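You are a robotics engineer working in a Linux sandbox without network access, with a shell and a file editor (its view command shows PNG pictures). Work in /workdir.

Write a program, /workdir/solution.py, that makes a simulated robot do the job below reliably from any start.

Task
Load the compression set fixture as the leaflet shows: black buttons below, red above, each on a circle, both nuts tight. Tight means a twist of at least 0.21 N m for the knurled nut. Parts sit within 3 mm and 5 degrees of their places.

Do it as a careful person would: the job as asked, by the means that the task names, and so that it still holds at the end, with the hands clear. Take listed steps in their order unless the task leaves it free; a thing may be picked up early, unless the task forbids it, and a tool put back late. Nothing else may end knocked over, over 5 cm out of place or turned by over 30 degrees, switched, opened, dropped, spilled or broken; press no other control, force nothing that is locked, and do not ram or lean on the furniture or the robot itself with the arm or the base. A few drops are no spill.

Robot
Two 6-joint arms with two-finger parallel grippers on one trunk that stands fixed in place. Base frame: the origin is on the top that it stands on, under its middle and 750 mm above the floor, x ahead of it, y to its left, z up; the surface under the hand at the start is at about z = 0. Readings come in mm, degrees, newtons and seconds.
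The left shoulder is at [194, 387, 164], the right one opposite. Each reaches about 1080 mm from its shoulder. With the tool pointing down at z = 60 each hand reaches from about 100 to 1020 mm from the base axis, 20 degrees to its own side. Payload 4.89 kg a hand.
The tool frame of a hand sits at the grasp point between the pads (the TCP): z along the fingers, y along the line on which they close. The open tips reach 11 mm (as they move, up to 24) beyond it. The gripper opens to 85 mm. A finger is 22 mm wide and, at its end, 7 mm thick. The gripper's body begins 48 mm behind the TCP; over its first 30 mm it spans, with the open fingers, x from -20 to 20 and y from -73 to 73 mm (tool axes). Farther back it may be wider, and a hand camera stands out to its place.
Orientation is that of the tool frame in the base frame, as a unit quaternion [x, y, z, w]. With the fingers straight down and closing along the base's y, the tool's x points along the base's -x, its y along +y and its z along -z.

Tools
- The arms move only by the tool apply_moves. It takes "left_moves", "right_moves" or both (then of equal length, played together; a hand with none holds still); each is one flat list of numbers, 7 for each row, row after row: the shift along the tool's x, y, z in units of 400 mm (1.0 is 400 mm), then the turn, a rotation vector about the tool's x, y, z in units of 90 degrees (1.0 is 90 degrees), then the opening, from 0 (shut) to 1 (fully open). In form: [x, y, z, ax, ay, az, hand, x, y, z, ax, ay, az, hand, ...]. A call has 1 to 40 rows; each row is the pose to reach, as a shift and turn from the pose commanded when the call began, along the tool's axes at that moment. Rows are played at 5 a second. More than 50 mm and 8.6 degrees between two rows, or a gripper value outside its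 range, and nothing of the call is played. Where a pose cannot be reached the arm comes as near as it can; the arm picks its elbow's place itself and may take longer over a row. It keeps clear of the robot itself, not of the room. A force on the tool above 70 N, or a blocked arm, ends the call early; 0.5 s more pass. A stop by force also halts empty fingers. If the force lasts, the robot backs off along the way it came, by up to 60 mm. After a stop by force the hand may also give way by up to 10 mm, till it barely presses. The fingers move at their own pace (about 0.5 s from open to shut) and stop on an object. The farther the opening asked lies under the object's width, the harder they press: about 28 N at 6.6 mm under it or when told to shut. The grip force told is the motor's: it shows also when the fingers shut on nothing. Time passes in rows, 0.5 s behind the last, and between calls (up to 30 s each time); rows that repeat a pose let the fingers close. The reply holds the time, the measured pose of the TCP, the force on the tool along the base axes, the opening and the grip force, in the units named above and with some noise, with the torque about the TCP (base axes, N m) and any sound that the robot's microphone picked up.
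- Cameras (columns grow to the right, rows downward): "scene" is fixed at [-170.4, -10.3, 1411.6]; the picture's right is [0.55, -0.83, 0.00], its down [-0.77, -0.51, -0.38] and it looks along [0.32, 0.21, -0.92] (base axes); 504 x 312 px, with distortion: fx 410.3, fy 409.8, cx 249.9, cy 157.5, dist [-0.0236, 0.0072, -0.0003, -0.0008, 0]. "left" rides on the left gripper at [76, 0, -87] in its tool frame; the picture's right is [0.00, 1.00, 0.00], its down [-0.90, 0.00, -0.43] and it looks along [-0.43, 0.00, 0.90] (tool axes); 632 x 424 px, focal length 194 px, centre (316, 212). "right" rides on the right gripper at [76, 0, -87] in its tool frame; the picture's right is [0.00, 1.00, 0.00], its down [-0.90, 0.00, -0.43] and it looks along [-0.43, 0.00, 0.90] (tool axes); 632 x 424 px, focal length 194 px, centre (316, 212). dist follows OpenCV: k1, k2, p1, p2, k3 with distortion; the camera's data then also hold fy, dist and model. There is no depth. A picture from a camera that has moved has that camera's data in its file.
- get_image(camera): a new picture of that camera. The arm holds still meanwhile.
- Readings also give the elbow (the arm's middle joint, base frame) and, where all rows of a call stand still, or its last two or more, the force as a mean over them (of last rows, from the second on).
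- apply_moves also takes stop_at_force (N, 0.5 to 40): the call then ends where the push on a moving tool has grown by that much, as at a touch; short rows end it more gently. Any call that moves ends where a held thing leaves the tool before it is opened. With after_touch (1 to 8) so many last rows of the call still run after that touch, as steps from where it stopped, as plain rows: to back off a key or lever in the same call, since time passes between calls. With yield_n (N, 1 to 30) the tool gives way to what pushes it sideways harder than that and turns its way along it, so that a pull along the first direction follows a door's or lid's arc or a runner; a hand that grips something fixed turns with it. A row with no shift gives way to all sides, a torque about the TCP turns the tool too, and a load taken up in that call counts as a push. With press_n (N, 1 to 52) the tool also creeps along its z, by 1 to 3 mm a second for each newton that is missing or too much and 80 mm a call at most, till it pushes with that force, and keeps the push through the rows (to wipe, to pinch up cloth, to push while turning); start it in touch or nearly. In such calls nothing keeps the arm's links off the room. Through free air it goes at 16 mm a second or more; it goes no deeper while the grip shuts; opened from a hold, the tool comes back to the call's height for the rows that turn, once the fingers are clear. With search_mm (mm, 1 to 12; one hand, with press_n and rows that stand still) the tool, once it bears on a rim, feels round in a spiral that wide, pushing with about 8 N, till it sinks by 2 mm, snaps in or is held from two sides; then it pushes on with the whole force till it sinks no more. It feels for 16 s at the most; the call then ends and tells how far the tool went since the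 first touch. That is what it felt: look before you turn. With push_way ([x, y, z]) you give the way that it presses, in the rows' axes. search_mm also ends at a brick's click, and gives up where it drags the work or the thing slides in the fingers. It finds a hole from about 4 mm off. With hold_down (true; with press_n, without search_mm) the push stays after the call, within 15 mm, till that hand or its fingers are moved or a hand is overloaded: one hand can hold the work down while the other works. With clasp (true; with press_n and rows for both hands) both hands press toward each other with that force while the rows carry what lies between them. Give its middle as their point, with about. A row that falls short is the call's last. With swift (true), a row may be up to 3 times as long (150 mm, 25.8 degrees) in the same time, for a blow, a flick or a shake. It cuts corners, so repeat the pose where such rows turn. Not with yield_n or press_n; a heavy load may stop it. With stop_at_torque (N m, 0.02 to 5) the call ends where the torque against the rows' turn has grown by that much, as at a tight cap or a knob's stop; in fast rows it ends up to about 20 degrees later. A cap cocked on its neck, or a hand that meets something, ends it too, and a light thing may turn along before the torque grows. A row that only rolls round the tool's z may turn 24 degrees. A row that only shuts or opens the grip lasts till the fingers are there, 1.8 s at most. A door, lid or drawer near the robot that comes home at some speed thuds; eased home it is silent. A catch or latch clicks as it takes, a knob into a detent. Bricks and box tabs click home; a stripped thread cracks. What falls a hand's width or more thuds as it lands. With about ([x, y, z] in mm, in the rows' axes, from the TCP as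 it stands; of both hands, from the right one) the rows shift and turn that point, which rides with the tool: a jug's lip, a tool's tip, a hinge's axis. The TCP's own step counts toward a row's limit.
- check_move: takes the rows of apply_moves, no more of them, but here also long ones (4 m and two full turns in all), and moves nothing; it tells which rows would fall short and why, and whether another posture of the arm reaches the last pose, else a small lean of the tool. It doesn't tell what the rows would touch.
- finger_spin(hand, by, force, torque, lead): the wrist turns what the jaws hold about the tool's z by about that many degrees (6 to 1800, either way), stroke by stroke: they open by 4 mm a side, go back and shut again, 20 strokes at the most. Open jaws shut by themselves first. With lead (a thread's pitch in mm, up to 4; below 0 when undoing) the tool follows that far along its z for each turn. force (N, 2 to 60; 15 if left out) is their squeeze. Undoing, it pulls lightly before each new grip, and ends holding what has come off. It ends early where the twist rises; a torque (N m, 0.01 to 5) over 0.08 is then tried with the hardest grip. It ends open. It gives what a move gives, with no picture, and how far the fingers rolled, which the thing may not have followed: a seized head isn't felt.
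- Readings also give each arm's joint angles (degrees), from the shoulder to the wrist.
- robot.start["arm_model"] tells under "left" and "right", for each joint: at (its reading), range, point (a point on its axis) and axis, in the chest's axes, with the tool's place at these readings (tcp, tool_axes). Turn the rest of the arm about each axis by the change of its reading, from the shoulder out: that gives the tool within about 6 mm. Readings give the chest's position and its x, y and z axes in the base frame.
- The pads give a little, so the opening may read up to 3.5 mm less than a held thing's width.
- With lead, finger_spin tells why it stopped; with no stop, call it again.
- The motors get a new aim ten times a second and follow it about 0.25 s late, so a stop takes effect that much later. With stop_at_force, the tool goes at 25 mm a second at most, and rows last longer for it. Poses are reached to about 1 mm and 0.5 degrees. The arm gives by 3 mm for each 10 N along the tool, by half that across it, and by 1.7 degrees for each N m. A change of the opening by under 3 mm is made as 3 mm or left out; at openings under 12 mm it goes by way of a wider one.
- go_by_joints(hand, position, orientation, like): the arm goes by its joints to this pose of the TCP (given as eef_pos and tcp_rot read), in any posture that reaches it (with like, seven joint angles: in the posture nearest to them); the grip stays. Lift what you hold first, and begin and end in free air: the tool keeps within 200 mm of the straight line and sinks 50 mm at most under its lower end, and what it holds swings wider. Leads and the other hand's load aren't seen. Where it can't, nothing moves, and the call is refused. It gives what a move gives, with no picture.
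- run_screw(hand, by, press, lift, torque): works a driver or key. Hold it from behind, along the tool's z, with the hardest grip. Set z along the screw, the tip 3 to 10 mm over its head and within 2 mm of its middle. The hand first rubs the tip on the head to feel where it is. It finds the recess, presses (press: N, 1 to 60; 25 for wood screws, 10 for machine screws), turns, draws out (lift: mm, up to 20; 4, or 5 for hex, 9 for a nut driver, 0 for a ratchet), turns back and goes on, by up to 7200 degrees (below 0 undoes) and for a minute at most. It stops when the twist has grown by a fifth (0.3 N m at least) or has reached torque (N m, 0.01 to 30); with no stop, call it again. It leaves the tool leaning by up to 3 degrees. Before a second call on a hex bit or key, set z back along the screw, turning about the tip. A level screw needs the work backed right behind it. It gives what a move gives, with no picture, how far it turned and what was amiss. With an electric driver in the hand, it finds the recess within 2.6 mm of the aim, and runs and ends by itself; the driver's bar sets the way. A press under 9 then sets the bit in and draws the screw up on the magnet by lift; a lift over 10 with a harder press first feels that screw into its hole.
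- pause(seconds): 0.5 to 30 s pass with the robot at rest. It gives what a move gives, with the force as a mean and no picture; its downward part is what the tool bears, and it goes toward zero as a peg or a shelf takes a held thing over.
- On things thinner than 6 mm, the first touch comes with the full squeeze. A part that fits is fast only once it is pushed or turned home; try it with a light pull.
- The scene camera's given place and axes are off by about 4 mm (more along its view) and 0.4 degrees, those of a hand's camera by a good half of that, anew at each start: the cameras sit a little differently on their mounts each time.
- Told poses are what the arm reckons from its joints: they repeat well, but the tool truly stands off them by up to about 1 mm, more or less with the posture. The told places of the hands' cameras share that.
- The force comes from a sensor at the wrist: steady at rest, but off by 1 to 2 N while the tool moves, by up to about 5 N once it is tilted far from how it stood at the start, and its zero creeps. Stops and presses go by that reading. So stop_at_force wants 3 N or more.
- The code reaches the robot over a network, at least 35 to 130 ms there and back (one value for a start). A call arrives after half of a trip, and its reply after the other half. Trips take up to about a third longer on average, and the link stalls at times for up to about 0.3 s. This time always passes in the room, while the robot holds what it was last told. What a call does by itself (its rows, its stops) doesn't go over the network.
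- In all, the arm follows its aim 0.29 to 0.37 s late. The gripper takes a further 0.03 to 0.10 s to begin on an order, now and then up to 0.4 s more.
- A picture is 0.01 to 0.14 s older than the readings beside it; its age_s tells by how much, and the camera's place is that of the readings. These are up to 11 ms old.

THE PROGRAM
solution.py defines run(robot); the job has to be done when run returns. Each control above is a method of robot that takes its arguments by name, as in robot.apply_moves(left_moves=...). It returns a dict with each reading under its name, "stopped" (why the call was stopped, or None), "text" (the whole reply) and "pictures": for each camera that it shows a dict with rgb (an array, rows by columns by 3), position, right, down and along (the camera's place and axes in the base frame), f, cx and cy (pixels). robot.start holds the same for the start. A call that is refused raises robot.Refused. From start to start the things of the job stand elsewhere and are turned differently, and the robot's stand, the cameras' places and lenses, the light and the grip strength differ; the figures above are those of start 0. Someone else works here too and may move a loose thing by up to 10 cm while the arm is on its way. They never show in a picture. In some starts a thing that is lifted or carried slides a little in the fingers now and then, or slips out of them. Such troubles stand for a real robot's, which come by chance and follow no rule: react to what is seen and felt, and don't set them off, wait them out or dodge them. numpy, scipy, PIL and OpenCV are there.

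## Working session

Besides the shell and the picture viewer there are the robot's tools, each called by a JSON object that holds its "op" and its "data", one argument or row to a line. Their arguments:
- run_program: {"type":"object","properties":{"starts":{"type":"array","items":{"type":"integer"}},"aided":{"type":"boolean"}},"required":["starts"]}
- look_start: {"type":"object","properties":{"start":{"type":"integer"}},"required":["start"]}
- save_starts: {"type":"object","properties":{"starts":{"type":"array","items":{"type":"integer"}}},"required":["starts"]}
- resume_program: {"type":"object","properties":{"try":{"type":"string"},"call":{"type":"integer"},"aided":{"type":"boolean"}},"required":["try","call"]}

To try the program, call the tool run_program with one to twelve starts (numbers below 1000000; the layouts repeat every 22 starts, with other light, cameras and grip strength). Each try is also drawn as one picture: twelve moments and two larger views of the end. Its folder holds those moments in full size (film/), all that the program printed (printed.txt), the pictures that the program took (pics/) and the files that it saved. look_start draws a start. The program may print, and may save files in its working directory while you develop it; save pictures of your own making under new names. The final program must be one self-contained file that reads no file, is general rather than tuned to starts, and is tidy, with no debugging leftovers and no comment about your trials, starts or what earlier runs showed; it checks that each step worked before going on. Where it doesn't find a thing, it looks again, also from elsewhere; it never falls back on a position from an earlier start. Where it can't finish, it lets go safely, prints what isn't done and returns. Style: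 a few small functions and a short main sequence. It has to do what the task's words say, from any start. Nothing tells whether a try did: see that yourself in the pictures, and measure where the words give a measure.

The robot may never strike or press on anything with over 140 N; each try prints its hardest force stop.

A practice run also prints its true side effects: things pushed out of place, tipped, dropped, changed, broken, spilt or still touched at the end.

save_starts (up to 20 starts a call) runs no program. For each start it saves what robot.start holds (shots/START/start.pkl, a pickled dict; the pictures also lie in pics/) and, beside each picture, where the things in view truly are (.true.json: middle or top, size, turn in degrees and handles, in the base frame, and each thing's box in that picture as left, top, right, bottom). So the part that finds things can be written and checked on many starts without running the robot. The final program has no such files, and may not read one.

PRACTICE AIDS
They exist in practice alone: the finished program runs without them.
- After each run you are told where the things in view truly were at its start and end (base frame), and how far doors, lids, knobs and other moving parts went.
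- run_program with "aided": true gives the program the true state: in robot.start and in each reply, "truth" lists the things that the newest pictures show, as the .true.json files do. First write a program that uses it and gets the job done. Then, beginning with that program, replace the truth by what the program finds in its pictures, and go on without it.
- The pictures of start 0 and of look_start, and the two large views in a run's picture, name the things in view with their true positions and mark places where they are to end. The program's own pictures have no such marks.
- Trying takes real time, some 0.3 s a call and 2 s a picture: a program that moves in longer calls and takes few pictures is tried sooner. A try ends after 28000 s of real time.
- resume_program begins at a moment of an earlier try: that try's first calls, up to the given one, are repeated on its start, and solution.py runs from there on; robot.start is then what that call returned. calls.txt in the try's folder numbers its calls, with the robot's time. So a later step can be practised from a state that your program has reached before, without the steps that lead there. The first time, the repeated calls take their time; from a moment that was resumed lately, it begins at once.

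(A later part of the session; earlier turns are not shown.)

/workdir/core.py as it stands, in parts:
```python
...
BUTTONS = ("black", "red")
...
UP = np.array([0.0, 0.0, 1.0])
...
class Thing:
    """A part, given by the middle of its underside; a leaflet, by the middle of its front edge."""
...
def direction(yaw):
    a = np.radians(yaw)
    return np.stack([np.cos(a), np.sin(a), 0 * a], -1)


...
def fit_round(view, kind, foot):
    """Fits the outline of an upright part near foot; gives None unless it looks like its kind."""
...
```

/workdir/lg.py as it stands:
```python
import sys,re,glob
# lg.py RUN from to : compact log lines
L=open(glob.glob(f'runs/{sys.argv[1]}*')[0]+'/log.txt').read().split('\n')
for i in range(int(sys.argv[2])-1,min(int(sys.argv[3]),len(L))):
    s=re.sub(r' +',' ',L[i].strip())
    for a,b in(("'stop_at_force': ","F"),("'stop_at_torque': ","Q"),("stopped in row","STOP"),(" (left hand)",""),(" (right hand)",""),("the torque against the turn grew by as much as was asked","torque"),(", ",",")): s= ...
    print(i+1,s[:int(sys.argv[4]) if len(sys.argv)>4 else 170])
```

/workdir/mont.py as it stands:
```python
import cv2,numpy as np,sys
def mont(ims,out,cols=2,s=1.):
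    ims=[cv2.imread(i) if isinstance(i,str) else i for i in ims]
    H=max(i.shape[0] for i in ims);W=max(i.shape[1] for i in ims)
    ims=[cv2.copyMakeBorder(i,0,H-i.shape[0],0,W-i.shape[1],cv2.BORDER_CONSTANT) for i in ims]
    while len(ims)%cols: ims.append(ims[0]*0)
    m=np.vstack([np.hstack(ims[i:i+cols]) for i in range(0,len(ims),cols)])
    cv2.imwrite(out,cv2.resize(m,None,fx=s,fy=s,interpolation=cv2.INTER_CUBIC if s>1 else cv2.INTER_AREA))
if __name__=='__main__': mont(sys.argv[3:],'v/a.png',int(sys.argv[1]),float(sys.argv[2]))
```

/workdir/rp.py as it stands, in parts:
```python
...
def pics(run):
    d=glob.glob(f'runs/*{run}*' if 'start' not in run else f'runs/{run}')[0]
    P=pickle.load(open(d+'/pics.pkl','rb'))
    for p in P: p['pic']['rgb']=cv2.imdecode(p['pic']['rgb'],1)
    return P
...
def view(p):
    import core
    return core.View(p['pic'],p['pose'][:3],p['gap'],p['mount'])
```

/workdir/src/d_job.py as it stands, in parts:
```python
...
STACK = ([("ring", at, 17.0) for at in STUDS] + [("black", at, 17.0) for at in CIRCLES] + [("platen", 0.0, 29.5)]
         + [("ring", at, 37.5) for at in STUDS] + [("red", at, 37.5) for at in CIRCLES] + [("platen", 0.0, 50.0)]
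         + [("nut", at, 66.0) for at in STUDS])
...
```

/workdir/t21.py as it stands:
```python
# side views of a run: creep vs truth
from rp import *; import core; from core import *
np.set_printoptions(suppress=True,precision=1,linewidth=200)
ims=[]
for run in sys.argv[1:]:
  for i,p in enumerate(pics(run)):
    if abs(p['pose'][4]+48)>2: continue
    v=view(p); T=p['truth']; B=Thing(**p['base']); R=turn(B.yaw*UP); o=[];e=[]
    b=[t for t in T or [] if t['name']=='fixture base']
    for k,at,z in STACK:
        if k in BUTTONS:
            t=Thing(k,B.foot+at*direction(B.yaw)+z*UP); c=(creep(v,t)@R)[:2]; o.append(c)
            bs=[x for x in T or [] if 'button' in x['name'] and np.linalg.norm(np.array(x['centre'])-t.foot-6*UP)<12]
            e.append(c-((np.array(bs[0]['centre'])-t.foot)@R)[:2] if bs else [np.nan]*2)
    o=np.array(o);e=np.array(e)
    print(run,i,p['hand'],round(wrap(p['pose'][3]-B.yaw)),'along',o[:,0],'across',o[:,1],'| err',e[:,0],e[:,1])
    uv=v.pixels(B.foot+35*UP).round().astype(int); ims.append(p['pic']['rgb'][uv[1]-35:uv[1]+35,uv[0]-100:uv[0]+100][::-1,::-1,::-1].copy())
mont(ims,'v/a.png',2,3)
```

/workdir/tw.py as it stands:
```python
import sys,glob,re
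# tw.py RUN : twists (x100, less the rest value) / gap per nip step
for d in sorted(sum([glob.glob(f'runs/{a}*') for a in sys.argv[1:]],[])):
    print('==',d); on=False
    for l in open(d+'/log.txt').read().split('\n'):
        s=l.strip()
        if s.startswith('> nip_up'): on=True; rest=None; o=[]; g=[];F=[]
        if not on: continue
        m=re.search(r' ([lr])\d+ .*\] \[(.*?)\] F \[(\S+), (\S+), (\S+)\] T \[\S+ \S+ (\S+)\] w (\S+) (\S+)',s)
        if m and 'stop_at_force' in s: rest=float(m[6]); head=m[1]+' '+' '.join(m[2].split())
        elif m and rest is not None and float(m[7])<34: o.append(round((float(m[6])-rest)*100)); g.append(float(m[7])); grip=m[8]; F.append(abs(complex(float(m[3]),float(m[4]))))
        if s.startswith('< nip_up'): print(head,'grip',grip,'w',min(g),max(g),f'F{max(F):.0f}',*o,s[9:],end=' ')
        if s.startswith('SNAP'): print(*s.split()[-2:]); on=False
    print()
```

```bash
cd /workdir; python3 sm.py 035; python3 tn.py 035 | cut -c1-230; python3 t21.py 035_start89 035_start44 035_start46 035_start48
```

```text
== 035_start44 L0 pushes r1 r1 p1 r1 r1 p1 n2 n2 | spins 0.04 0.12 0.34 0.25 | checks failed 0 | lost fixture 8
== 035_start46 L2 pushes r1 r1 p1 r1 r1 p1 n2 n2 | spins 0.06 0.18 0.33 0.33 | checks failed 9 | lost fixture 11
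   (ring,-76,17) L61 > search  ring..
   (ring,-76,37.50) L300 > search  ring..
   (ring,76,37.50) L340 > search  ring..
== 035_start48 L4 pushes r1 r1 p1 r1 r1 p1 n2 n2 | spins 0.14 0.30 0.33 | checks failed 0 | lost fixture 12
== 035_start89 L1 pushes r1 r1 p2 r1 r1 p1 n2 n2 | spins 0.11 0.04 0.25 0.10 0.25 0.06 0.33 0.05 0.35 0.16 0.35 0.16 0.41 0.34 | checks failed 81 | lost fixture 12
   (black,-40,17) L203 a black button is off its circle
   (black,-40,17) L210 > search  black..
   (black,0,17) L293 a black button is off its circle
   (black,40,17) L359 a black did not stay in the hand
   (platen,0,29.50) L434 the seat of a platen cannot be reached
   (nut,76,66) L853 there is no room to turn a nut
   (nut,76,66) L1077 there is no room to turn a nut
   (nut,76,66) L1145 there is no room to turn a nut
   (nut,76,66) L1216 there is no room to turn a nut
   (nut,76,66) L1287 there is no room to turn a nut
   (nut,76,66) L1354 there is no room to turn a nut
   (nut,76,66) L1421 there is no room to turn a nut
   (nut,76,66) L1488 there is no room to turn a nut
   (nut,76,66) L1566 the buttons are not all seen on their circles
== runs/035_start44
RD 57.49 84.11 (1535) 78.29 (487) 75.87 (51) 76.02 (79) 75.59 | t845 [289. 245.] 0,0 40,2 -41,1 0,1 39,-0 n67@-137 n74@-38
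RD 57.87 83.45 (1358) 77.77 (335) 76.48 (104) 76.00 | t1026 [289. 245.] 0,0 40,1 -41,1 0,1 39,-0 n67@-137 n67@25
NIP 0.04 F0 | t1045 [289. 245.] 0,0 40,1 -40,0 0,0 39,-0 n66@-169 n67@25
NIP 0.12 F0 | t1065 [289. 245.] 0,0 41,1 -40,0 0,0 40,-1 n66@-169 n67@-6
NIP 0.34 F0 | t1087 [289. 245.] 0,0 40,1 -40,0 0,0 39,-1 n66@160 n67@-5
NIP 0.25 F0 | t1110 [289. 245.] 0,0 40,1 -40,0 0,0 39,-0 n66@160 n67@-35
| t1131 [289. 245.] -40,0 0,0 40,1 -40,0 0,0 39,-0 n66@160 n67@-35
== runs/035_start46
RD 57.88 84.66 (1563) 78.43 (443) 76.81 (151) 76.10 | t815 [290. 245.] -40,1 1,1 40,1 -40,1 1,1 39,-0 n67@-167 n74@130
RD 58.02 83.58 (1355) 78.20 (386) 76.50 (80) 76.27 (38) 76.17 | t1010 [290. 245.] -40,1 1,-0 40,-0 -40,1 1,1 40,-0 n67@-167 n67@140
NIP 0.06 F0 | t1027 [290. 245.] -40,0 1,-0 40,-0 -40,1 1,-0 40,-0 n66@162 n67@140
NIP 0.18 F0 | t1045 [290. 245.] -40,0 1,-0 40,-0 -40,1 1,-0 40,-1 n66@162 n67@108
NIP 0.33 F0 | t1061 [290. 245.] -40,0 1,-0 40,-0 -40,1 1,-0 40,-1 n66@150 n67@108
NIP 0.33 F0 | t1073 [290. 245.] -40,0 1,-0 40,-0 -40,1 1,-0 40,-1 n66@150 n67@104
| t1109 [290. 245.] -40,0 1,-0 40,-0 -40,1 1,-0 40,-1 n66@150 n67@104
== runs/035_start48
RD 57.32 84.34 (1606) 78.13 (490) 76.13 (129) 75.71 (54) 75.42 | t913 [289. 345.] -41,1 0,1 41,-0 -41,0 0,0 40,-0 n67@116 n74@125
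RD 57.32 82.99 (1374) 77.79 (438) 75.80 (79) 75.59 (42) 75.39 | t1121 [289. 345.] -41,0 0,0 41,-0 -41,0 -0,-1 40,-0 n67@116 n67@96
NIP 0.14 F0 | t1144 [289. 345.] -41,0 0,0 41,-0 -41,0 -0,-1 40,-1 n66@86 n67@96
NIP 0.30 F0 | t1172 [289. 345.] -41,0 0,0 41,-0 -40,0 -0,-2 40,-1 n66@86 n66@54
NIP 0.33 F0 | t1188 [289. 345.] -41,0 0,0 41,-1 -40,0 -0,-2 40,-1 n66@82 n66@54
| t1226 [289. 345.] -41,0 0,0 41,-1 -40,0 -0,-2 40,-1 n66@82 n66@54
== runs/035_start89
RD !! TROUBLE there is no room to turn a nut RD 57.48 84.61 (1627) 78.26 (484) 76.16 (106) 75.71 | t1030 [212. 368.] -40,0 42,0 -39,0 2,2 41,0 n67@-64 n75@170
RD 57.70 83.46 (1390) 78.01 (410) 76.65 (164) 75.74 | t1235 [212. 367.] -41,1 41,0 -40,0 0,1 40,-0 n67@-65 n67@102
NIP !! TROUBLE there is no room to turn a nut NIP 0.11 F0 | t1260 [212. 367.] -41,1 41,0 -40,0 0,1 40,-0 n67@-97 n67@102
NIP 0.04 F0 | t1279 [212. 367.] -41,1 41,0 -40,0 1,2 40,1 n67@-97 n67@74
NIP !! TROUBLE there is no room to turn a nut NIP 0.25 F0 | t1308 [213. 368.] -40,0 42,0 -40,0 1,2 40,-0 n67@-143 n68@-47
NIP 0.10 F0 | t1327 [213. 368.] -40,0 42,0 -40,0 1,2 40,-0 n67@-143 n67@-78
NIP !! TROUBLE there is no room to turn a nut NIP 0.25 F0 | t1356 [214. 368.] -40,0 42,-1 -40,-1 1,-0 40,-1 n66@174 n67@-79
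NIP 0.06 F0 | t1375 [213. 368.] -40,0 42,0 -39,-0 1,1 40,-0 n66@173 n67@-109
NIP !! TROUBLE there is no room to turn a nut NIP 0.33 F0 | t1399 [214. 368.] -40,0 42,-1 -40,-1 1,-0 40,-1 n66@153 n67@-109
NIP 0.05 F0 | t1418 [214. 368.] -40,0 42,-1 -40,-1 1,-0 40,-1 n66@153 n67@-140
NIP !! TROUBLE there is no room to turn a nut NIP 0.35 F0 | t1442 [214. 368.] -40,0 42,-1 -40,-1 1,-0 40,-1 n66@149 n67@-140
NIP 0.16 F0 | t1462 [213. 368.] -40,1 42,0 -39,-0 1,1 40,-0 n66@149 n67@-164
NIP !! TROUBLE there is no room to turn a nut NIP 0.35 F0 | t1486 [214. 368.] -40,0 42,-1 -40,-1 1,-0 40,-1 n66@128 n67@-164
NIP 0.16 F0 | t1506 [214. 368.] -40,-1 42,0 -40,-2 1,-0 40,-0 n66@128 n67@166
NIP !! TROUBLE there is no room to turn a nut NIP 0.41 F0 | t1528 [214. 368.] -40,-1 42,0 -40,-2 1,-0 40,-0 n66@128 n67@166
NIP 0.34 F0 | t1540 [213. 368.] -40,0 42,0 -39,-1 1,1 40,1 n66@128 n67@165
!! TROUBLE the buttons are not all seen on their circles | t1561 [213. 368.] -40,0 -1,0 42,0 -39,-1 1,1 40,1 n66@128 n67@165
035_start89 120 left 50 along [-2.9  0.2  0.5  2.1 -0.6 -1.4] across [ 0.1  0.6  0.6 -2.5 -4.2 -0.2] | err [-1.4 -1.3  0.1  1.7  0.2 -1.2] [-0.3  0.6  0.9 -2.3 -3.8 -1.2]
035_start89 121 left -50 along [-2.4  0.9 -0.2  1.6 -1.3  0.6] across [-0.6 -1.8 -0.9  1.9 -0.7  2.9] | err [-0.9 -0.6 -0.6  1.3 -0.6  0.8] [-1.  -1.8 -0.7  2.1 -0.3  1.9]
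035_start44 79 right 90 along [-2.1  0.5  0.9  0.5 -1.8  1.1] across [-1.9  0.8  0.7 -0.4 -0.5 -0.2] | err [-1.3  1.3  1.7  0.3 -1.   1.9] [0.1 1.5 1.2 0.6 0.2 0.3]
035_start44 80 right -90 along [-0.7 -0.2  1.8  0.3 -1.3  0.8] across [-2.4 -1.2 -0.5 -0.7  0.  -0.4] | err [ 0.1  0.6  2.6  0.1 -0.5  1.6] [-0.4 -0.5  0.   0.3  0.8  0.1]
035_start46 86 right 90 along [ 2.4 -2.1  1.4  2.8 -1.9  1.1] across [-1.5 -1.1 -2.4 -1.7 -3.3 -3.9] | err [ 1.7 -1.8  0.8  2.1 -1.6  0.4] [-1.3 -1.  -2.5 -2.5 -3.2 -3. ]
035_start46 87 right -90 along [-0.  -0.4  1.1  2.2 -0.5  1.2] across [-3.8 -3.9 -4.2 -1.2 -3.4 -4.5] | err [-0.7 -0.1  0.4  1.5 -0.1  0.5] [-3.6 -3.8 -4.4 -2.  -3.3 -3.7]
035_start46 88 right 65 along [ 1.6 -2.4 -0.1  0.8 -2.6 -0.2] across [-2.1 -0.6 -1.1  0.4 -1.4 -3.7] | err [ 0.9 -2.1 -0.8  0.1 -2.3 -0.9] [-1.9 -0.5 -1.2 -0.4 -1.4 -2.8]
035_start48 84 left 50 along [-0.5 -0.4 -0.9  0.5 -2.8 -1. ] across [ 0.1 -0.3 -0.7 -3.7  0.8 -0.9] | err [ 1.2  0.2 -1.3  1.1 -2.1 -0.4] [ 0.9  1.1  0.2 -3.   0.2  0.1]
035_start48 85 right -65 along [-3.  -0.8  0.9 -0.7 -0.3  0. ] across [-1.1 -2.7 -2.6 -0.9  0.9 -1.8] | err [-1.4 -0.1  0.5 -0.1  0.4  0.7] [-0.3 -1.3 -1.7 -0.1  0.3 -0.8]
```

View /workdir/v/a.png

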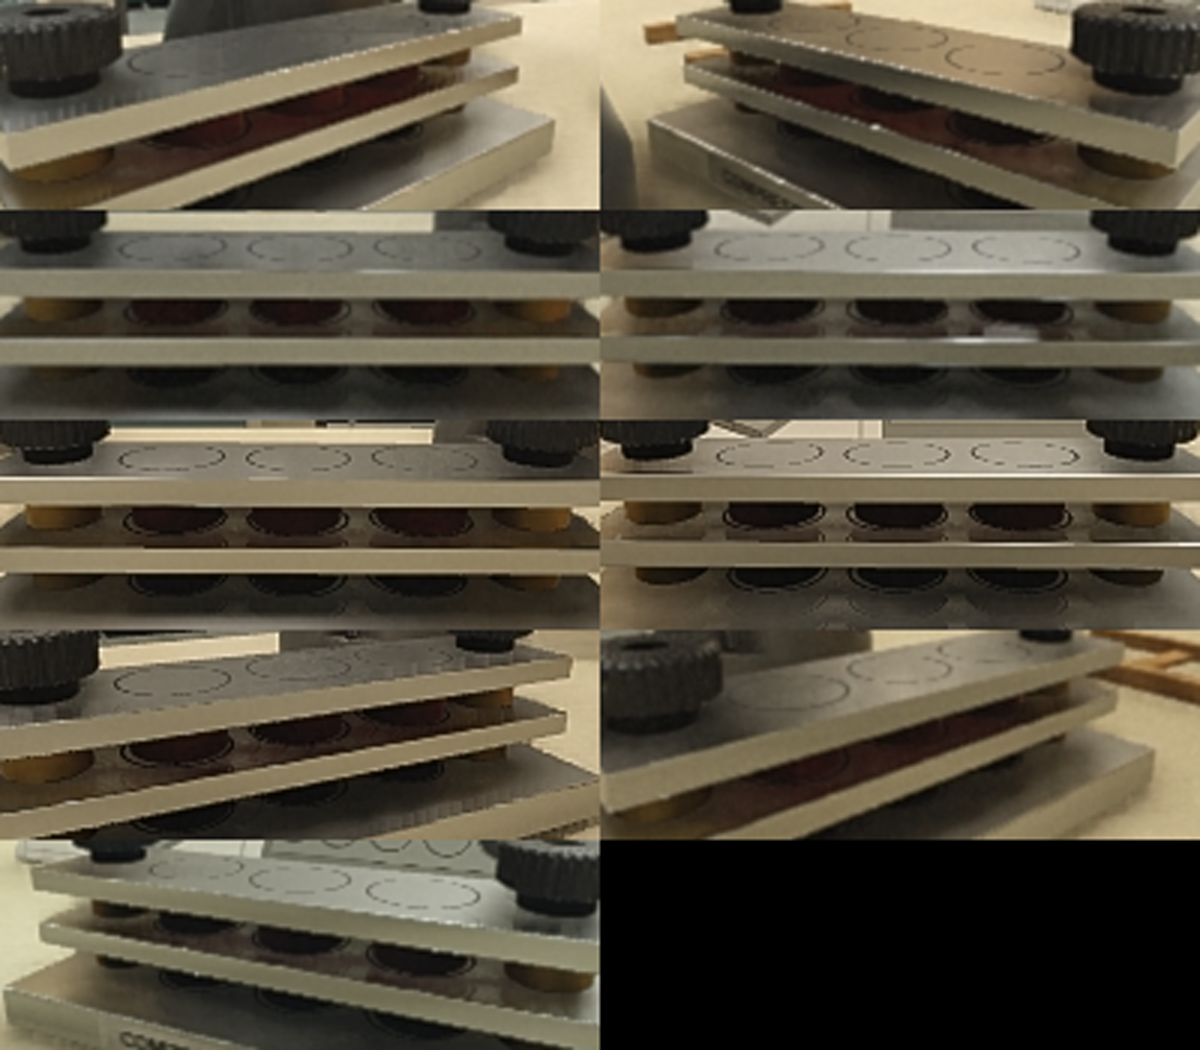

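```bash
cd /workdir && cat rp.py; python3 lg.py 035_start89 150 365 170 | cut -c1-190 | head -150
```

```text
import pickle,cv2,sys,glob,numpy as np
from mont import mont
def pics(run):
    d=glob.glob(f'runs/*{run}*' if 'start' not in run else f'runs/{run}')[0]
    P=pickle.load(open(d+'/pics.pkl','rb'))
    for p in P: p['pic']['rgb']=cv2.imdecode(p['pic']['rgb'],1)
    return P
if __name__=='__main__':
    # rp.py RUN crop|full cols scale idx...
    P=pics(sys.argv[1]); ims=[]
    for i in map(int,sys.argv[5:]):
        im=P[i]['pic']['rgb'][...,::-1]
        im=(im[140:320,216:416] if sys.argv[2]=='crop' else im).copy()
        cv2.putText(im,str(i),(3,12),0,0.4,(0,0,255)); ims.append(im)
    mont(ims,'v/a.png',int(sys.argv[3]),float(sys.argv[4]))
def recal(run):
    """pictures of a run with mount/base redone by the present code; p['view'], p['B']"""
    import core
    P=pics(run); M={};B={}
    for h in('left','right'):
        C=[p for p in P if p['hand']==h and 'calibrate' in [n for n,_ in p['stack']]]
        r=C and core.adjust_camera([core.View(p['pic'],p['pose'][:3],p['gap'],np.zeros(6)) for p in C],core.Thing(**C[0]['base']))
        M[h],B[h]=r if r else (np.zeros(6),None)
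    for p in P:
        p['mount']=M[p['hand']]; p['B']=B[p['hand']]; p['names']=[n for n,_ in p['stack']]
    return P
def view(p):
    import core
    return core.View(p['pic'],p['pose'][:3],p['gap'],p['mount'])
150 > hover left list5 63.00 -> [195.06 439.3 44.9 3.77 35.95 0.09]
151 > see_held_platen left -> None
152 > thread_on left ring[187.21 438.82 17. ]y108.7 [195.06 439.3 44.9 3.77 35.95 0.09]
153 #126 t175 l4 [195.9,438.7,106.7] [ 3.6 36. 0.2] F [1.0,2.6,-2.6] T [-0.29,0.35,0.18] w 23.9 24.9
154 #127 t180 l19 {F6} [194.8,439.6,90.9] [ 4.2 36. 0.3] F [0.5,2.4,-1.9] T [-0.27,0.24,0.17] w 23.9 25.0
155 > lower left [194.8 439.6 44.9 3.77 35.95 0.09]
156 #128 t183 l11 {F8} [194.6,439.5,56.3] [ 3.7 35.6 0.4] F [0.3,2.5,-1.4] T [-0.28,0.16,0.19] w 23.9 25.4
157 #129 t185 l13 {F5} [194.8,439.6,45.0] [ 3.7 36.1 0.1] F [-0.2,1.8,-1.1] T [-0.23,0.2,0.14] w 23.9 25.5 STOP 11: force; the commanded pose now lies on the row's line,as fa
158 < lower None
159 < thread_on None
160 #130 t187 l4 [194.8,439.6,44.9] [ 3.7 36.1 0.1] F [0.3,2.2,-1.7] T [-0.23,0.21,0.15] w 34.7 0.1
161 #131 t188 l4 [241.8,443.1,109.7] [ 3.7 36.3 -0.3] F [1.3,1.8,-2.1] T [-0.22,0.36,0.1] w 34.7 0.0
162 > inspect left ()
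163 #132 pic 25
164 > see_fixture -> False
165 < inspect None
166 < deliver None
167 > fetch (black,-40.00,17.00)
168 > reaches black[224.45 328.96 17. ]y108.7 right (0.00,0.00)
169 > park left
170 #134 t196 l18 [92.1,764.3,292.9] [92.1 16.3 -0.4] F [-0.2,0.1,-0.2] T [-0.03,-0.01,0.02] w 34.7 0.1
171 #135 t201 l17 [-351.5,670.0,430.8] [165.1 -0.3 -0.2] F [0.5,0.5,0.3] T [-0.06,0.1,-0.01] w 34.7 0.0
172 < park True
173 < reaches True
174 > hover right list8
175 #138 t206 r17 [336.4,75.0,104.8] [29.9 0. 0. ] F [0.3,0.1,-0.2] T [-0.03,0.0,-0.01] w 40.3 0.1
176 < hover [337.02 74.88 25.19 30. 0. 0. ]
177 > look_closely right black[337.02 74.88 0. ]y0.0
178 #139 pic 26
179 < look_closely black[335.38 72.92 0. ]y0.0
180 > hover right ([335.38 72.92 25.19 30. 0. 0. ]) -> [335.38 72.92 25.19 30. 0. 0. ]
181 #140 t208 r4 [335.6,73.1,51.2] [29.9 0. 0. ] F [-0.3,0.3,0.8] T [-0.03,-0.07,-0.01] w 40.3 0.1
182 #141 t210 r8 {F8} [335.3,73.0,25.9] [29.9 0. 0. ] F [0.3,0.4,0.1] T [-0.07,0.02,0.02] w 40.3 0.1
183 #142 t212 r4 [335.3,73.0,26.0] [30.4 0. 0. ] F [-0.5,0.1,3.4] T [-0.11,0.02,0.01] w 27.5 24.1
184 #143 t213 r4 [335.1,72.7,104.8] [29.9 0. 0. ] F [0.3,-0.2,-1.1] T [0.04,0.03,-0.02] w 27.5 24.5
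185 < fetch (right,(0.00,0.00))
186 > deliver (black,-40.00,17.00) right (0.00,0.00)
187 > hover right list12 22.00
188 #145 t217 r16 [225.6,329.1,122.9] [108.6 -0.1 0.1] F [-0.4,-0.3,0.0] T [0.04,-0.09,0.01] w 27.5 24.2
189 < hover [224.46 328.93 43. 108.72 0. 0. ]
190 #146 pic 27
191 > see_fixture -> base[212.21 366.6 0. ]y108.6
192 > hover right list12 22.00 -> [224.98 328.67 43. 108.61 0. 0. ]
193 #147 t219 r4 [224.7,328.7,64.8] [108.6 -0.1 0.1] F [0.3,0.2,-0.3] T [-0.04,0.01,0.01] w 27.5 24.5
194 > lower right [224.98 328.67 43. 108.61 0. 0. ]
195 #148 t220 r5 {F8} [224.7,328.7,54.8] [108.6 -0.1 0.1] F [0.1,0.9,0.8] T [-0.13,0.02,0.02] w 27.5 24.1
196 #149 t224 r13 {F5} [225.5,328.5,43.1] [108.6 0.4 -0.4] F [0.4,0.4,0.5] T [-0.1,0.01,-0.02] w 27.5 24.5 STOP 12: force; the commanded pose now lies on the row's line,as fa
197 < lower None
198 #150 t225 r4 [225.5,328.5,43.1] [108.6 0.4 -0.4] F [0.1,0.4,0.0] T [-0.04,0.0,-0.02] w 38.3 0.0
199 #151 t227 r4 [225.0,328.9,123.1] [108.6 0.4 -0.4] F [0.4,0.5,-0.3] T [-0.05,0.02,-0.01] w 38.3 0.1
200 > inspect right ((black,-40.00,17.00))
201 #152 pic 28
202 > see_fixture -> base[212.07 366.96 0. ]y108.5
203 !! TROUBLE a black button is off its circle
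204 > regroup
205 #153 t228 r4 [225.0,328.9,123.1] [108.6 0.4 -0.4] F [0.3,0.8,-0.4] T [-0.09,0.01,-0.01] w 49.7 0.0
206 #154 t230 r4 [223.9,328.4,169.9] [108.6 0.4 -0.4] F [0.0,0.6,-0.6] T [-0.11,-0.04,-0.03] w 49.7 0.1
207 #155 pic 29
208 < regroup None
209 > fetch (black,-40.00,17.00)
210 > search black
211 #156 pic 30
212 #158 t235 r17 [181.2,314.8,120.4] [-161.6 0.2 -0.1] F [-0.4,0.5,-0.5] T [-0.06,-0.07,0.02] w 49.7 0.0
213 #159 pic 31
214 < search None
215 > reaches black[224.79 329.03 17. ]y108.5 right (0.00,0.00) -> True
216 > hover right list8
217 #162 t242 r16 [226.2,328.0,121.6] [120.3 -0.1 0.2] F [0.3,0.2,0.3] T [-0.04,0.0,-0.01] w 40.3 0.0
218 < hover [226.11 328.03 42.19 120. 0. 0. ]
219 > look_closely right black[226.11 328.03 17. ]y0.0
220 #163 pic 32
221 #165 t246 r18 [187.6,305.3,120.1] [-149.9 -0.1 0.1] F [0.0,0.7,0.6] T [-0.11,-0.03,0.0] w 40.3 0.0
222 #166 pic 33
223 #168 t251 r16 [231.3,332.4,125.1] [106.3 -0.2 0.1] F [-0.2,0.4,0.1] T [-0.07,-0.06,0.0] w 40.3 0.0
224 #169 t254 r15 [264.7,351.2,120.2] [30.5 -0.1 -0.4] F [-0.3,0.3,0.2] T [-0.05,-0.06,0.0] w 40.3 0.0
225 #170 pic 34
226 < look_closely black[225.64 328.22 17. ]y0.0
227 > hover right ([225.64 328.22 42.19 120. 0. 0. ])
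228 #172 t259 r17 [225.5,328.1,121.6] [120. -0.3 -0.1] F [-0.1,0.9,-0.3] T [-0.12,-0.05,0.01] w 40.3 0.1
229 < hover [225.64 328.22 42.19 120. 0. 0. ]
230 #173 t261 r4 [226.0,328.2,68.7] [119.9 0.1 -0.1] F [-0.4,0.0,0.5] T [0.0,-0.06,0.02] w 40.3 0.0
231 #174 t263 r8 {F8} [225.5,328.2,41.7] [119.9 0.1 -0.1] F [0.2,0.3,0.5] T [-0.04,0.01,0.0] w 40.3 0.0
232 #175 t265 r4 [225.5,328.2,41.9] [119.9 0.1 -0.1] F [0.2,0.2,0.6] T [-0.02,0.01,0.01] w 28.1 25.1
233 #176 t266 r4 [225.6,327.5,122.3] [119.9 -0.1 0.3] F [0.0,-0.5,-1.8] T [0.07,-0.03,-0.03] w 28.1 24.6
234 < fetch (right,(0.00,0.00))
235 > deliver (black,-40.00,17.00) right (0.00,0.00)
236 > hover right list12 22.00
237 #178 t268 r6 [225.2,329.6,121.9] [108.8 -0.1 -0.2] F [-0.1,-0.5,0.4] T [0.07,-0.02,0.0] w 28.1 24.8
238 < hover [224.75 329.08 41.9 108.54 0.1 -0.06]
239 #179 pic 35
240 > see_fixture -> base[212.39 366.52 0. ]y108.7
241 > hover right list12 22.00 -> [225.14 328.66 41.9 108.66 0.1 -0.06]
242 #180 t270 r4 [224.8,328.2,64.2] [108.8 0.4 -0.2] F [-0.3,-0.2,0.0] T [0.03,-0.04,-0.01] w 28.1 24.9
243 > lower right [225.14 328.66 41.9 108.66 0.1 -0.06]
244 #181 t272 r5 {F8} [224.6,329.2,54.3] [108.3 -0.1 -0.2] F [-0.4,0.4,-0.1] T [-0.07,-0.08,0.03] w 28.1 24.4
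245 #182 t274 r13 {F5} [225.0,328.0,41.9] [108.8 -0.1 0.3] F [-0.4,0.4,0.6] T [-0.07,-0.04,0.01] w 28.1 24.0 STOP 11: force; the commanded pose now lies on the row's line,as 
246 < lower None
247 #183 t276 r4 [225.0,328.0,41.9] [108.8 -0.1 0.3] F [-0.1,0.4,0.0] T [-0.06,-0.02,0.01] w 39.6 0.1
248 #184 t277 r4 [226.1,328.8,122.1] [108.8 0.4 0.3] F [0.9,-0.1,-1.0] T [0.02,0.12,-0.02] w 39.6 0.0
249 > inspect right ((black,-40.00,17.00))
250 #185 pic 36
251 > see_fixture -> base[211.89 366.84 0. ]y108.6
252 < inspect None
253 < deliver None
254 > fetch (black,0.00,17.00)
255 > reaches black[211.89 366.84 17. ]y108.6 right (0.00,0.00) -> True
256 > hover right list8
257 #188 t282 r10 [216.2,87.0,104.1] [75. -0.2 0. ] F [-0.1,0.6,0.2] T [-0.08,-0.03,0.0] w 39.6 0.1
258 < hover [216.95 87.24 25.19 75. 0. 0. ]
259 > look_closely right black[216.95 87.24 0. ]y0.0
260 #189 pic 37
261 < look_closely black[216.56 86.65 0. ]y0.0
262 > hover right ([216.56 86.65 25.19 75. 0. 0. ]) -> [216.56 86.65 25.19 75. 0. 0. ]
263 #190 t284 r4 [216.7,87.0,50.7] [75. -0.2 0. ] F [-0.4,0.4,0.1] T [-0.05,-0.09,0.01] w 39.6 0.0
264 #191 t286 r8 {F8} [217.4,86.5,25.9] [75. -0.2 0. ] F [-0.5,1.0,0.4] T [-0.15,-0.1,0.02] w 39.6 0.1
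265 #192 t287 r4 [216.6,86.0,26.1] [75. 0.2 -0.3] F [0.5,0.6,0.1] T [-0.11,0.04,0.0] w 27.5 24.3
266 #193 t289 r4 [217.0,87.3,105.2] [75. 0.1 0.4] F [0.9,0.4,-0.9] T [-0.07,0.11,-0.01] w 27.5 24.6
267 < fetch (right,(0.00,0.00))
268 > deliver (black,0.00,17.00) right (0.00,0.00)
269 > hover right list10 22.00
270 #195 t293 r14 [212.9,366.1,124.1] [138.1 0.2 -0.3] F [-0.2,-0.8,-0.4] T [0.11,-0.03,0.01] w 27.5 24.7
271 < hover [212.27 366.34 43.1 138.6 0.21 -0.27]
272 #196 pic 38
273 > see_fixture -> False
274 #198 t297 r17 [181.9,333.2,119.1] [-131.8 0.2 -0.2] F [0.5,0.3,-0.1] T [-0.04,0.06,0.0] w 27.5 24.6
275 #199 pic 39
276 > see_fixture -> base[211.7 366.73 0. ]y108.6
277 > hover right list10 22.00
278 #201 t302 r17 [211.5,366.3,123.5] [138.9 0.4 -0.2] F [0.1,0.5,-0.4] T [-0.08,0.0,0.0] w 27.5 25.0
279 < hover [212.08 366.23 43.1 138.6 0.21 -0.27]
280 #202 t303 r4 [212.2,366.3,64.8] [138.4 -0. -0.4] F [-0.4,-0.3,0.3] T [0.06,-0.07,-0.01] w 27.5 24.6
281 > lower right [212.08 366.23 43.1 138.6 0.21 -0.27]
282 #203 t305 r5 {F8} [212.1,365.9,55.1] [138.4 -0. -0.4] F [0.2,0.9,1.0] T [-0.14,0.01,0.02] w 27.5 24.5
283 #204 t308 r13 {F5} [212.5,366.3,43.2] [138.9 0.5 -0.1] F [0.7,0.2,0.7] T [-0.06,0.05,0.02] w 27.5 25.2 STOP 12: force; the commanded pose now lies on the row's line,as fa
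284 < lower None
285 #205 t309 r4 [212.5,366.3,43.1] [138.9 0.5 -0.1] F [0.5,0.3,0.4] T [-0.07,0.06,0.03] w 38.3 0.0
286 #206 t311 r4 [212.1,366.1,123.2] [138.9 0.5 -0.1] F [-0.4,0.2,-0.6] T [-0.02,-0.07,0.0] w 38.3 0.1
287 > inspect right ((black,-40.00,17.00),(black,0.00,17.00))
288 #207 pic 40
289 > see_fixture -> False
290 #209 t315 r17 [182.2,332.8,119.9] [-131.1 0.2 -0.2] F [0.3,0.5,-0.4] T [-0.06,0.03,0.02] w 38.3 0.0
291 #210 pic 41
292 > see_fixture -> base[211.93 366.66 0. ]y108.6
293 !! TROUBLE a black button is off its circle
294 > regroup
295 #211 t317 r4 [182.2,332.8,119.8] [-131.1 0.2 -0.2] F [0.3,0.4,-0.1] T [-0.04,0.04,0.02] w 49.7 0.0
296 #212 t319 r4 [182.1,332.7,170.1] [-131.1 0.2 -0.2] F [0.6,0.7,-0.6] T [-0.11,0.05,-0.01] w 49.7 0.0
297 #213 pic 42
298 < regroup None
299 > fetch (black,0.00,17.00)
```

```bash
cd /workdir && python3 tw.py 035 | cut -c1-150; cat > t22.py <<'E'
# inspect pictures: fit_round of buttons vs truth
from rp import *; import core; from core import *
np.set_printoptions(suppress=True,precision=1,linewidth=200)
ims=[]
for run in sys.argv[1:]:
  for i,p in enumerate(pics(run)):
    names=[n for n,_ in p['stack']]
    if 'inspect' not in names or p['loaded']>12: continue
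    v=view(p); T=p['truth']; B=Thing(**p['base']); o=[]
    for k,at,z in STACK[:p['loaded']]:
        if k in BUTTONS and k==STACK[p['loaded']-1][0]:
            t=B.foot+at*direction(B.yaw)+z*UP; f=fit_round(v,k,t)
            bs=[x for x in T or [] if 'button' in x['name'] and np.linalg.norm(np.array(x['centre'])-t-6*UP)<12]
            o.append(f"{k[0]}{at:.0f}: "+(f"{(f.foot-t)[:2]} s{f.score:.2f}" if f else 'None')+(f" T{(np.array(bs[0]['centre'])-t)[:2]}" if bs else ''))
    if o: print(run,i,p['hand'][0],p['pose'][2:5].round(),*o,sep=' | ')
E
python3 t22.py 035_start89; python3 rp.py 035_start89 crop 4 1.5 28 29 30 31 32 33 34 36 40 41 42 43
```

```text
== runs/035_start44
r 164.1 -0.3 -0.2 grip 44.1 w 32.1 32.1 F4 0 3 3 3 4 3 4 3 4 0.04 n66@-169 n67@25
r 149.1 -0. -0.1 grip 44.1 w 32.1 32.1 F4 -1 5 5 3 4 2 6 7 12 0.12 n66@-169 n67@-6
r 149.6 -0.1 0.3 grip 43.0 w 30.8 31.3 F4 -1 21 17 15 15 17 14 23 26 34 0.34 n66@160 n67@-5
r 149.6 0. 0. grip 44.3 w 31.6 32.1 F4 2 6 13 17 22 25 21 21 21 21 23 12 0.25 n66@160 n67@-35

== runs/035_start46
r 149.8 0. 0. grip 29.8 w 30.8 30.8 F3 -3 4 4 5 6 6 6 6 5 0.06 n66@162 n67@140
r 150.1 0.1 0.2 grip 30.3 w 31.1 31.1 F7 4 6 7 15 13 18 13 13 15 0.18 n66@162 n67@108
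r 150.2 0. 0. grip 29.4 w 30.8 31.1 F7 -4 20 24 26 33 0.33 n66@150 n67@108
r 150.5 0.1 -0. grip 29.2 w 31.1 31.1 F3 6 33 0.33 n66@150 n67@104

== runs/035_start48
l -165.6 -0.5 -0.1 grip 24.3 w 31.3 31.3 F1 -2 5 4 6 10 10 11 13 14 0.14 n66@86 n67@96
l 74.5 -0.1 0.2 grip 24.9 w 31.7 31.7 F2 2 10 11 11 13 15 17 18 23 24 9 30 0.30 n66@86 n66@54
l -15.7 0. 0.1 grip 25.0 w 31.0 31.3 F4 -3 25 33 0.33 n66@82 n66@54

== runs/035_start89
l 33.4 47.9 -0.2 grip 25.6 w 31.7 31.7 F6 -1 -6 3 -1 5 8 6 4 11 0.11 n67@-97 n67@102
l -26.4 12.1 -0. grip 26.0 w 31.1 31.7 F5 -1 2 0 -2 1 1 2 2 4 0.04 n67@-97 n67@74
l 33.2 48.1 -0.6 grip 26.4 w 31.1 31.1 F8 12 4 13 12 13 15 13 25 23 24 18 22 0.25 n67@-143 n68@-47
l -26.3 12.2 0.2 grip 25.8 w 31.7 31.7 F2 4 10 8 5 7 5 6 7 3 0.10 n67@-143 n67@-78
l 33.7 47.8 -0.1 grip 26.0 w 32.0 32.0 F8 4 7 5 11 7 19 16 13 24 20 25 19 0.25 n66@174 n67@-79
l -26. 11.9 0.2 grip 26.0 w 31.7 31.7 F4 -1 3 4 6 3 3 4 3 5 0.06 n66@173 n67@-109
l 33.8 48.1 -0.3 grip 25.6 w 31.1 31.1 F7 -1 4 5 17 15 33 0.33 n66@153 n67@-109
l -26.6 12. -0.2 grip 25.5 w 31.7 31.7 F4 -2 3 5 3 2 4 5 4 3 0.05 n66@153 n67@-140
l 33.6 48.1 -0. grip 23.7 w 30.8 32.0 F3 0 21 15 11 7 35 0.35 n66@149 n67@-140
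l -26.3 11.9 0.1 grip 24.0 w 31.1 31.7 F3 -7 6 6 11 16 12 15 15 11 0.16 n66@149 n67@-164
l 33.6 48.1 -0.3 grip 26.3 w 31.7 31.7 F6 9 18 15 12 20 35 0.35 n66@128 n67@-164
l -26.3 12. -0.1 grip 25.7 w 31.1 31.1 F4 -1 14 11 15 15 14 14 16 13 0.16 n66@128 n67@166
l 33.2 48.1 -0.6 grip 25.7 w 30.8 32.0 F5 -8 -5 14 41 0.41 n66@128 n67@166
l -26.7 11.9 -0.1 grip 25.6 w 30.8 31.1 F3 -10 34 0.34 n66@128 n67@165

035_start89 | 28 | r | [123. 109.   0.] | b-40: [ 1.4 -1.1] s0.35 T[ 0.  -0.7]
035_start89 | 36 | r | [122. 109.   0.] | b-40: [ 0.4 -1.4] s0.27 T[-0.2 -0.6]
035_start89 | 40 | r | [123. 139.   0.] | b-40: [ 1.8 -1. ] s0.17 T[ 0.5 -0.8] | b0: [ 2.  -1.3] s0.30 T[ 0.3 -0.7]
035_start89 | 41 | r | [120. 229.   0.] | b-40: [ 1.2 -1.1] s0.45 T[ 0.5 -0.8] | b0: [ 1.4 -0.7] s0.31 T[ 0.3 -0.7]
035_start89 | 46 | r | [123. 139.  -0.] | b-40: [ 1.7 -0.9] s0.20 T[ 0.7 -0.7] | b0: [0.1 0.8] s0.40 T[-0.6  1.4]
035_start89 | 47 | r | [120. 229.  -0.] | b-40: [ 1.2 -0.7] s0.43 T[ 0.7 -0.7] | b0: [-0.1  1.4] s0.21 T[-0.6  1.4]
035_start89 | 53 | r | [122. 139. -12.] | b-40: [ 0.8 -1.1] s0.37 T[ 0.2 -0.8] | b0: [-0.5  0.9] s0.42 T[-1.   1.3] | b40: [-0.5  0.2] s0.39 T[-1.2  0.4]
035_start89 | 54 | r | [120. 229.   0.] | b-40: [ 0.7 -0.8] s0.41 T[ 0.2 -0.8] | b0: [-0.5  1.9] s0.22 T[-1.   1.3] | b40: [-0.5  0.1] s0.37 T[-1.2  0.4]
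035_start89 | 70 | r | [142. 109.  -0.] | r-40: [0.2 0. ] s0.43 T[-0.9 -0.1]
035_start89 | 73 | r | [143. 124.   0.] | r-40: [ 0.4 -0.1] s0.38 T[-0.8 -0.2] | r0: [ 1.9 -0.8] s0.42 T[ 1.  -0.2]
035_start89 | 76 | r | [142. 124.   0.] | r-40: [-0.2 -0.2] s0.44 T[-0.9 -0.2] | r0: [ 1.5 -0.4] s0.47 T[ 1. -0.] | r40: [0.1 0. ] s0.45 T[-1.2  0.1]
```

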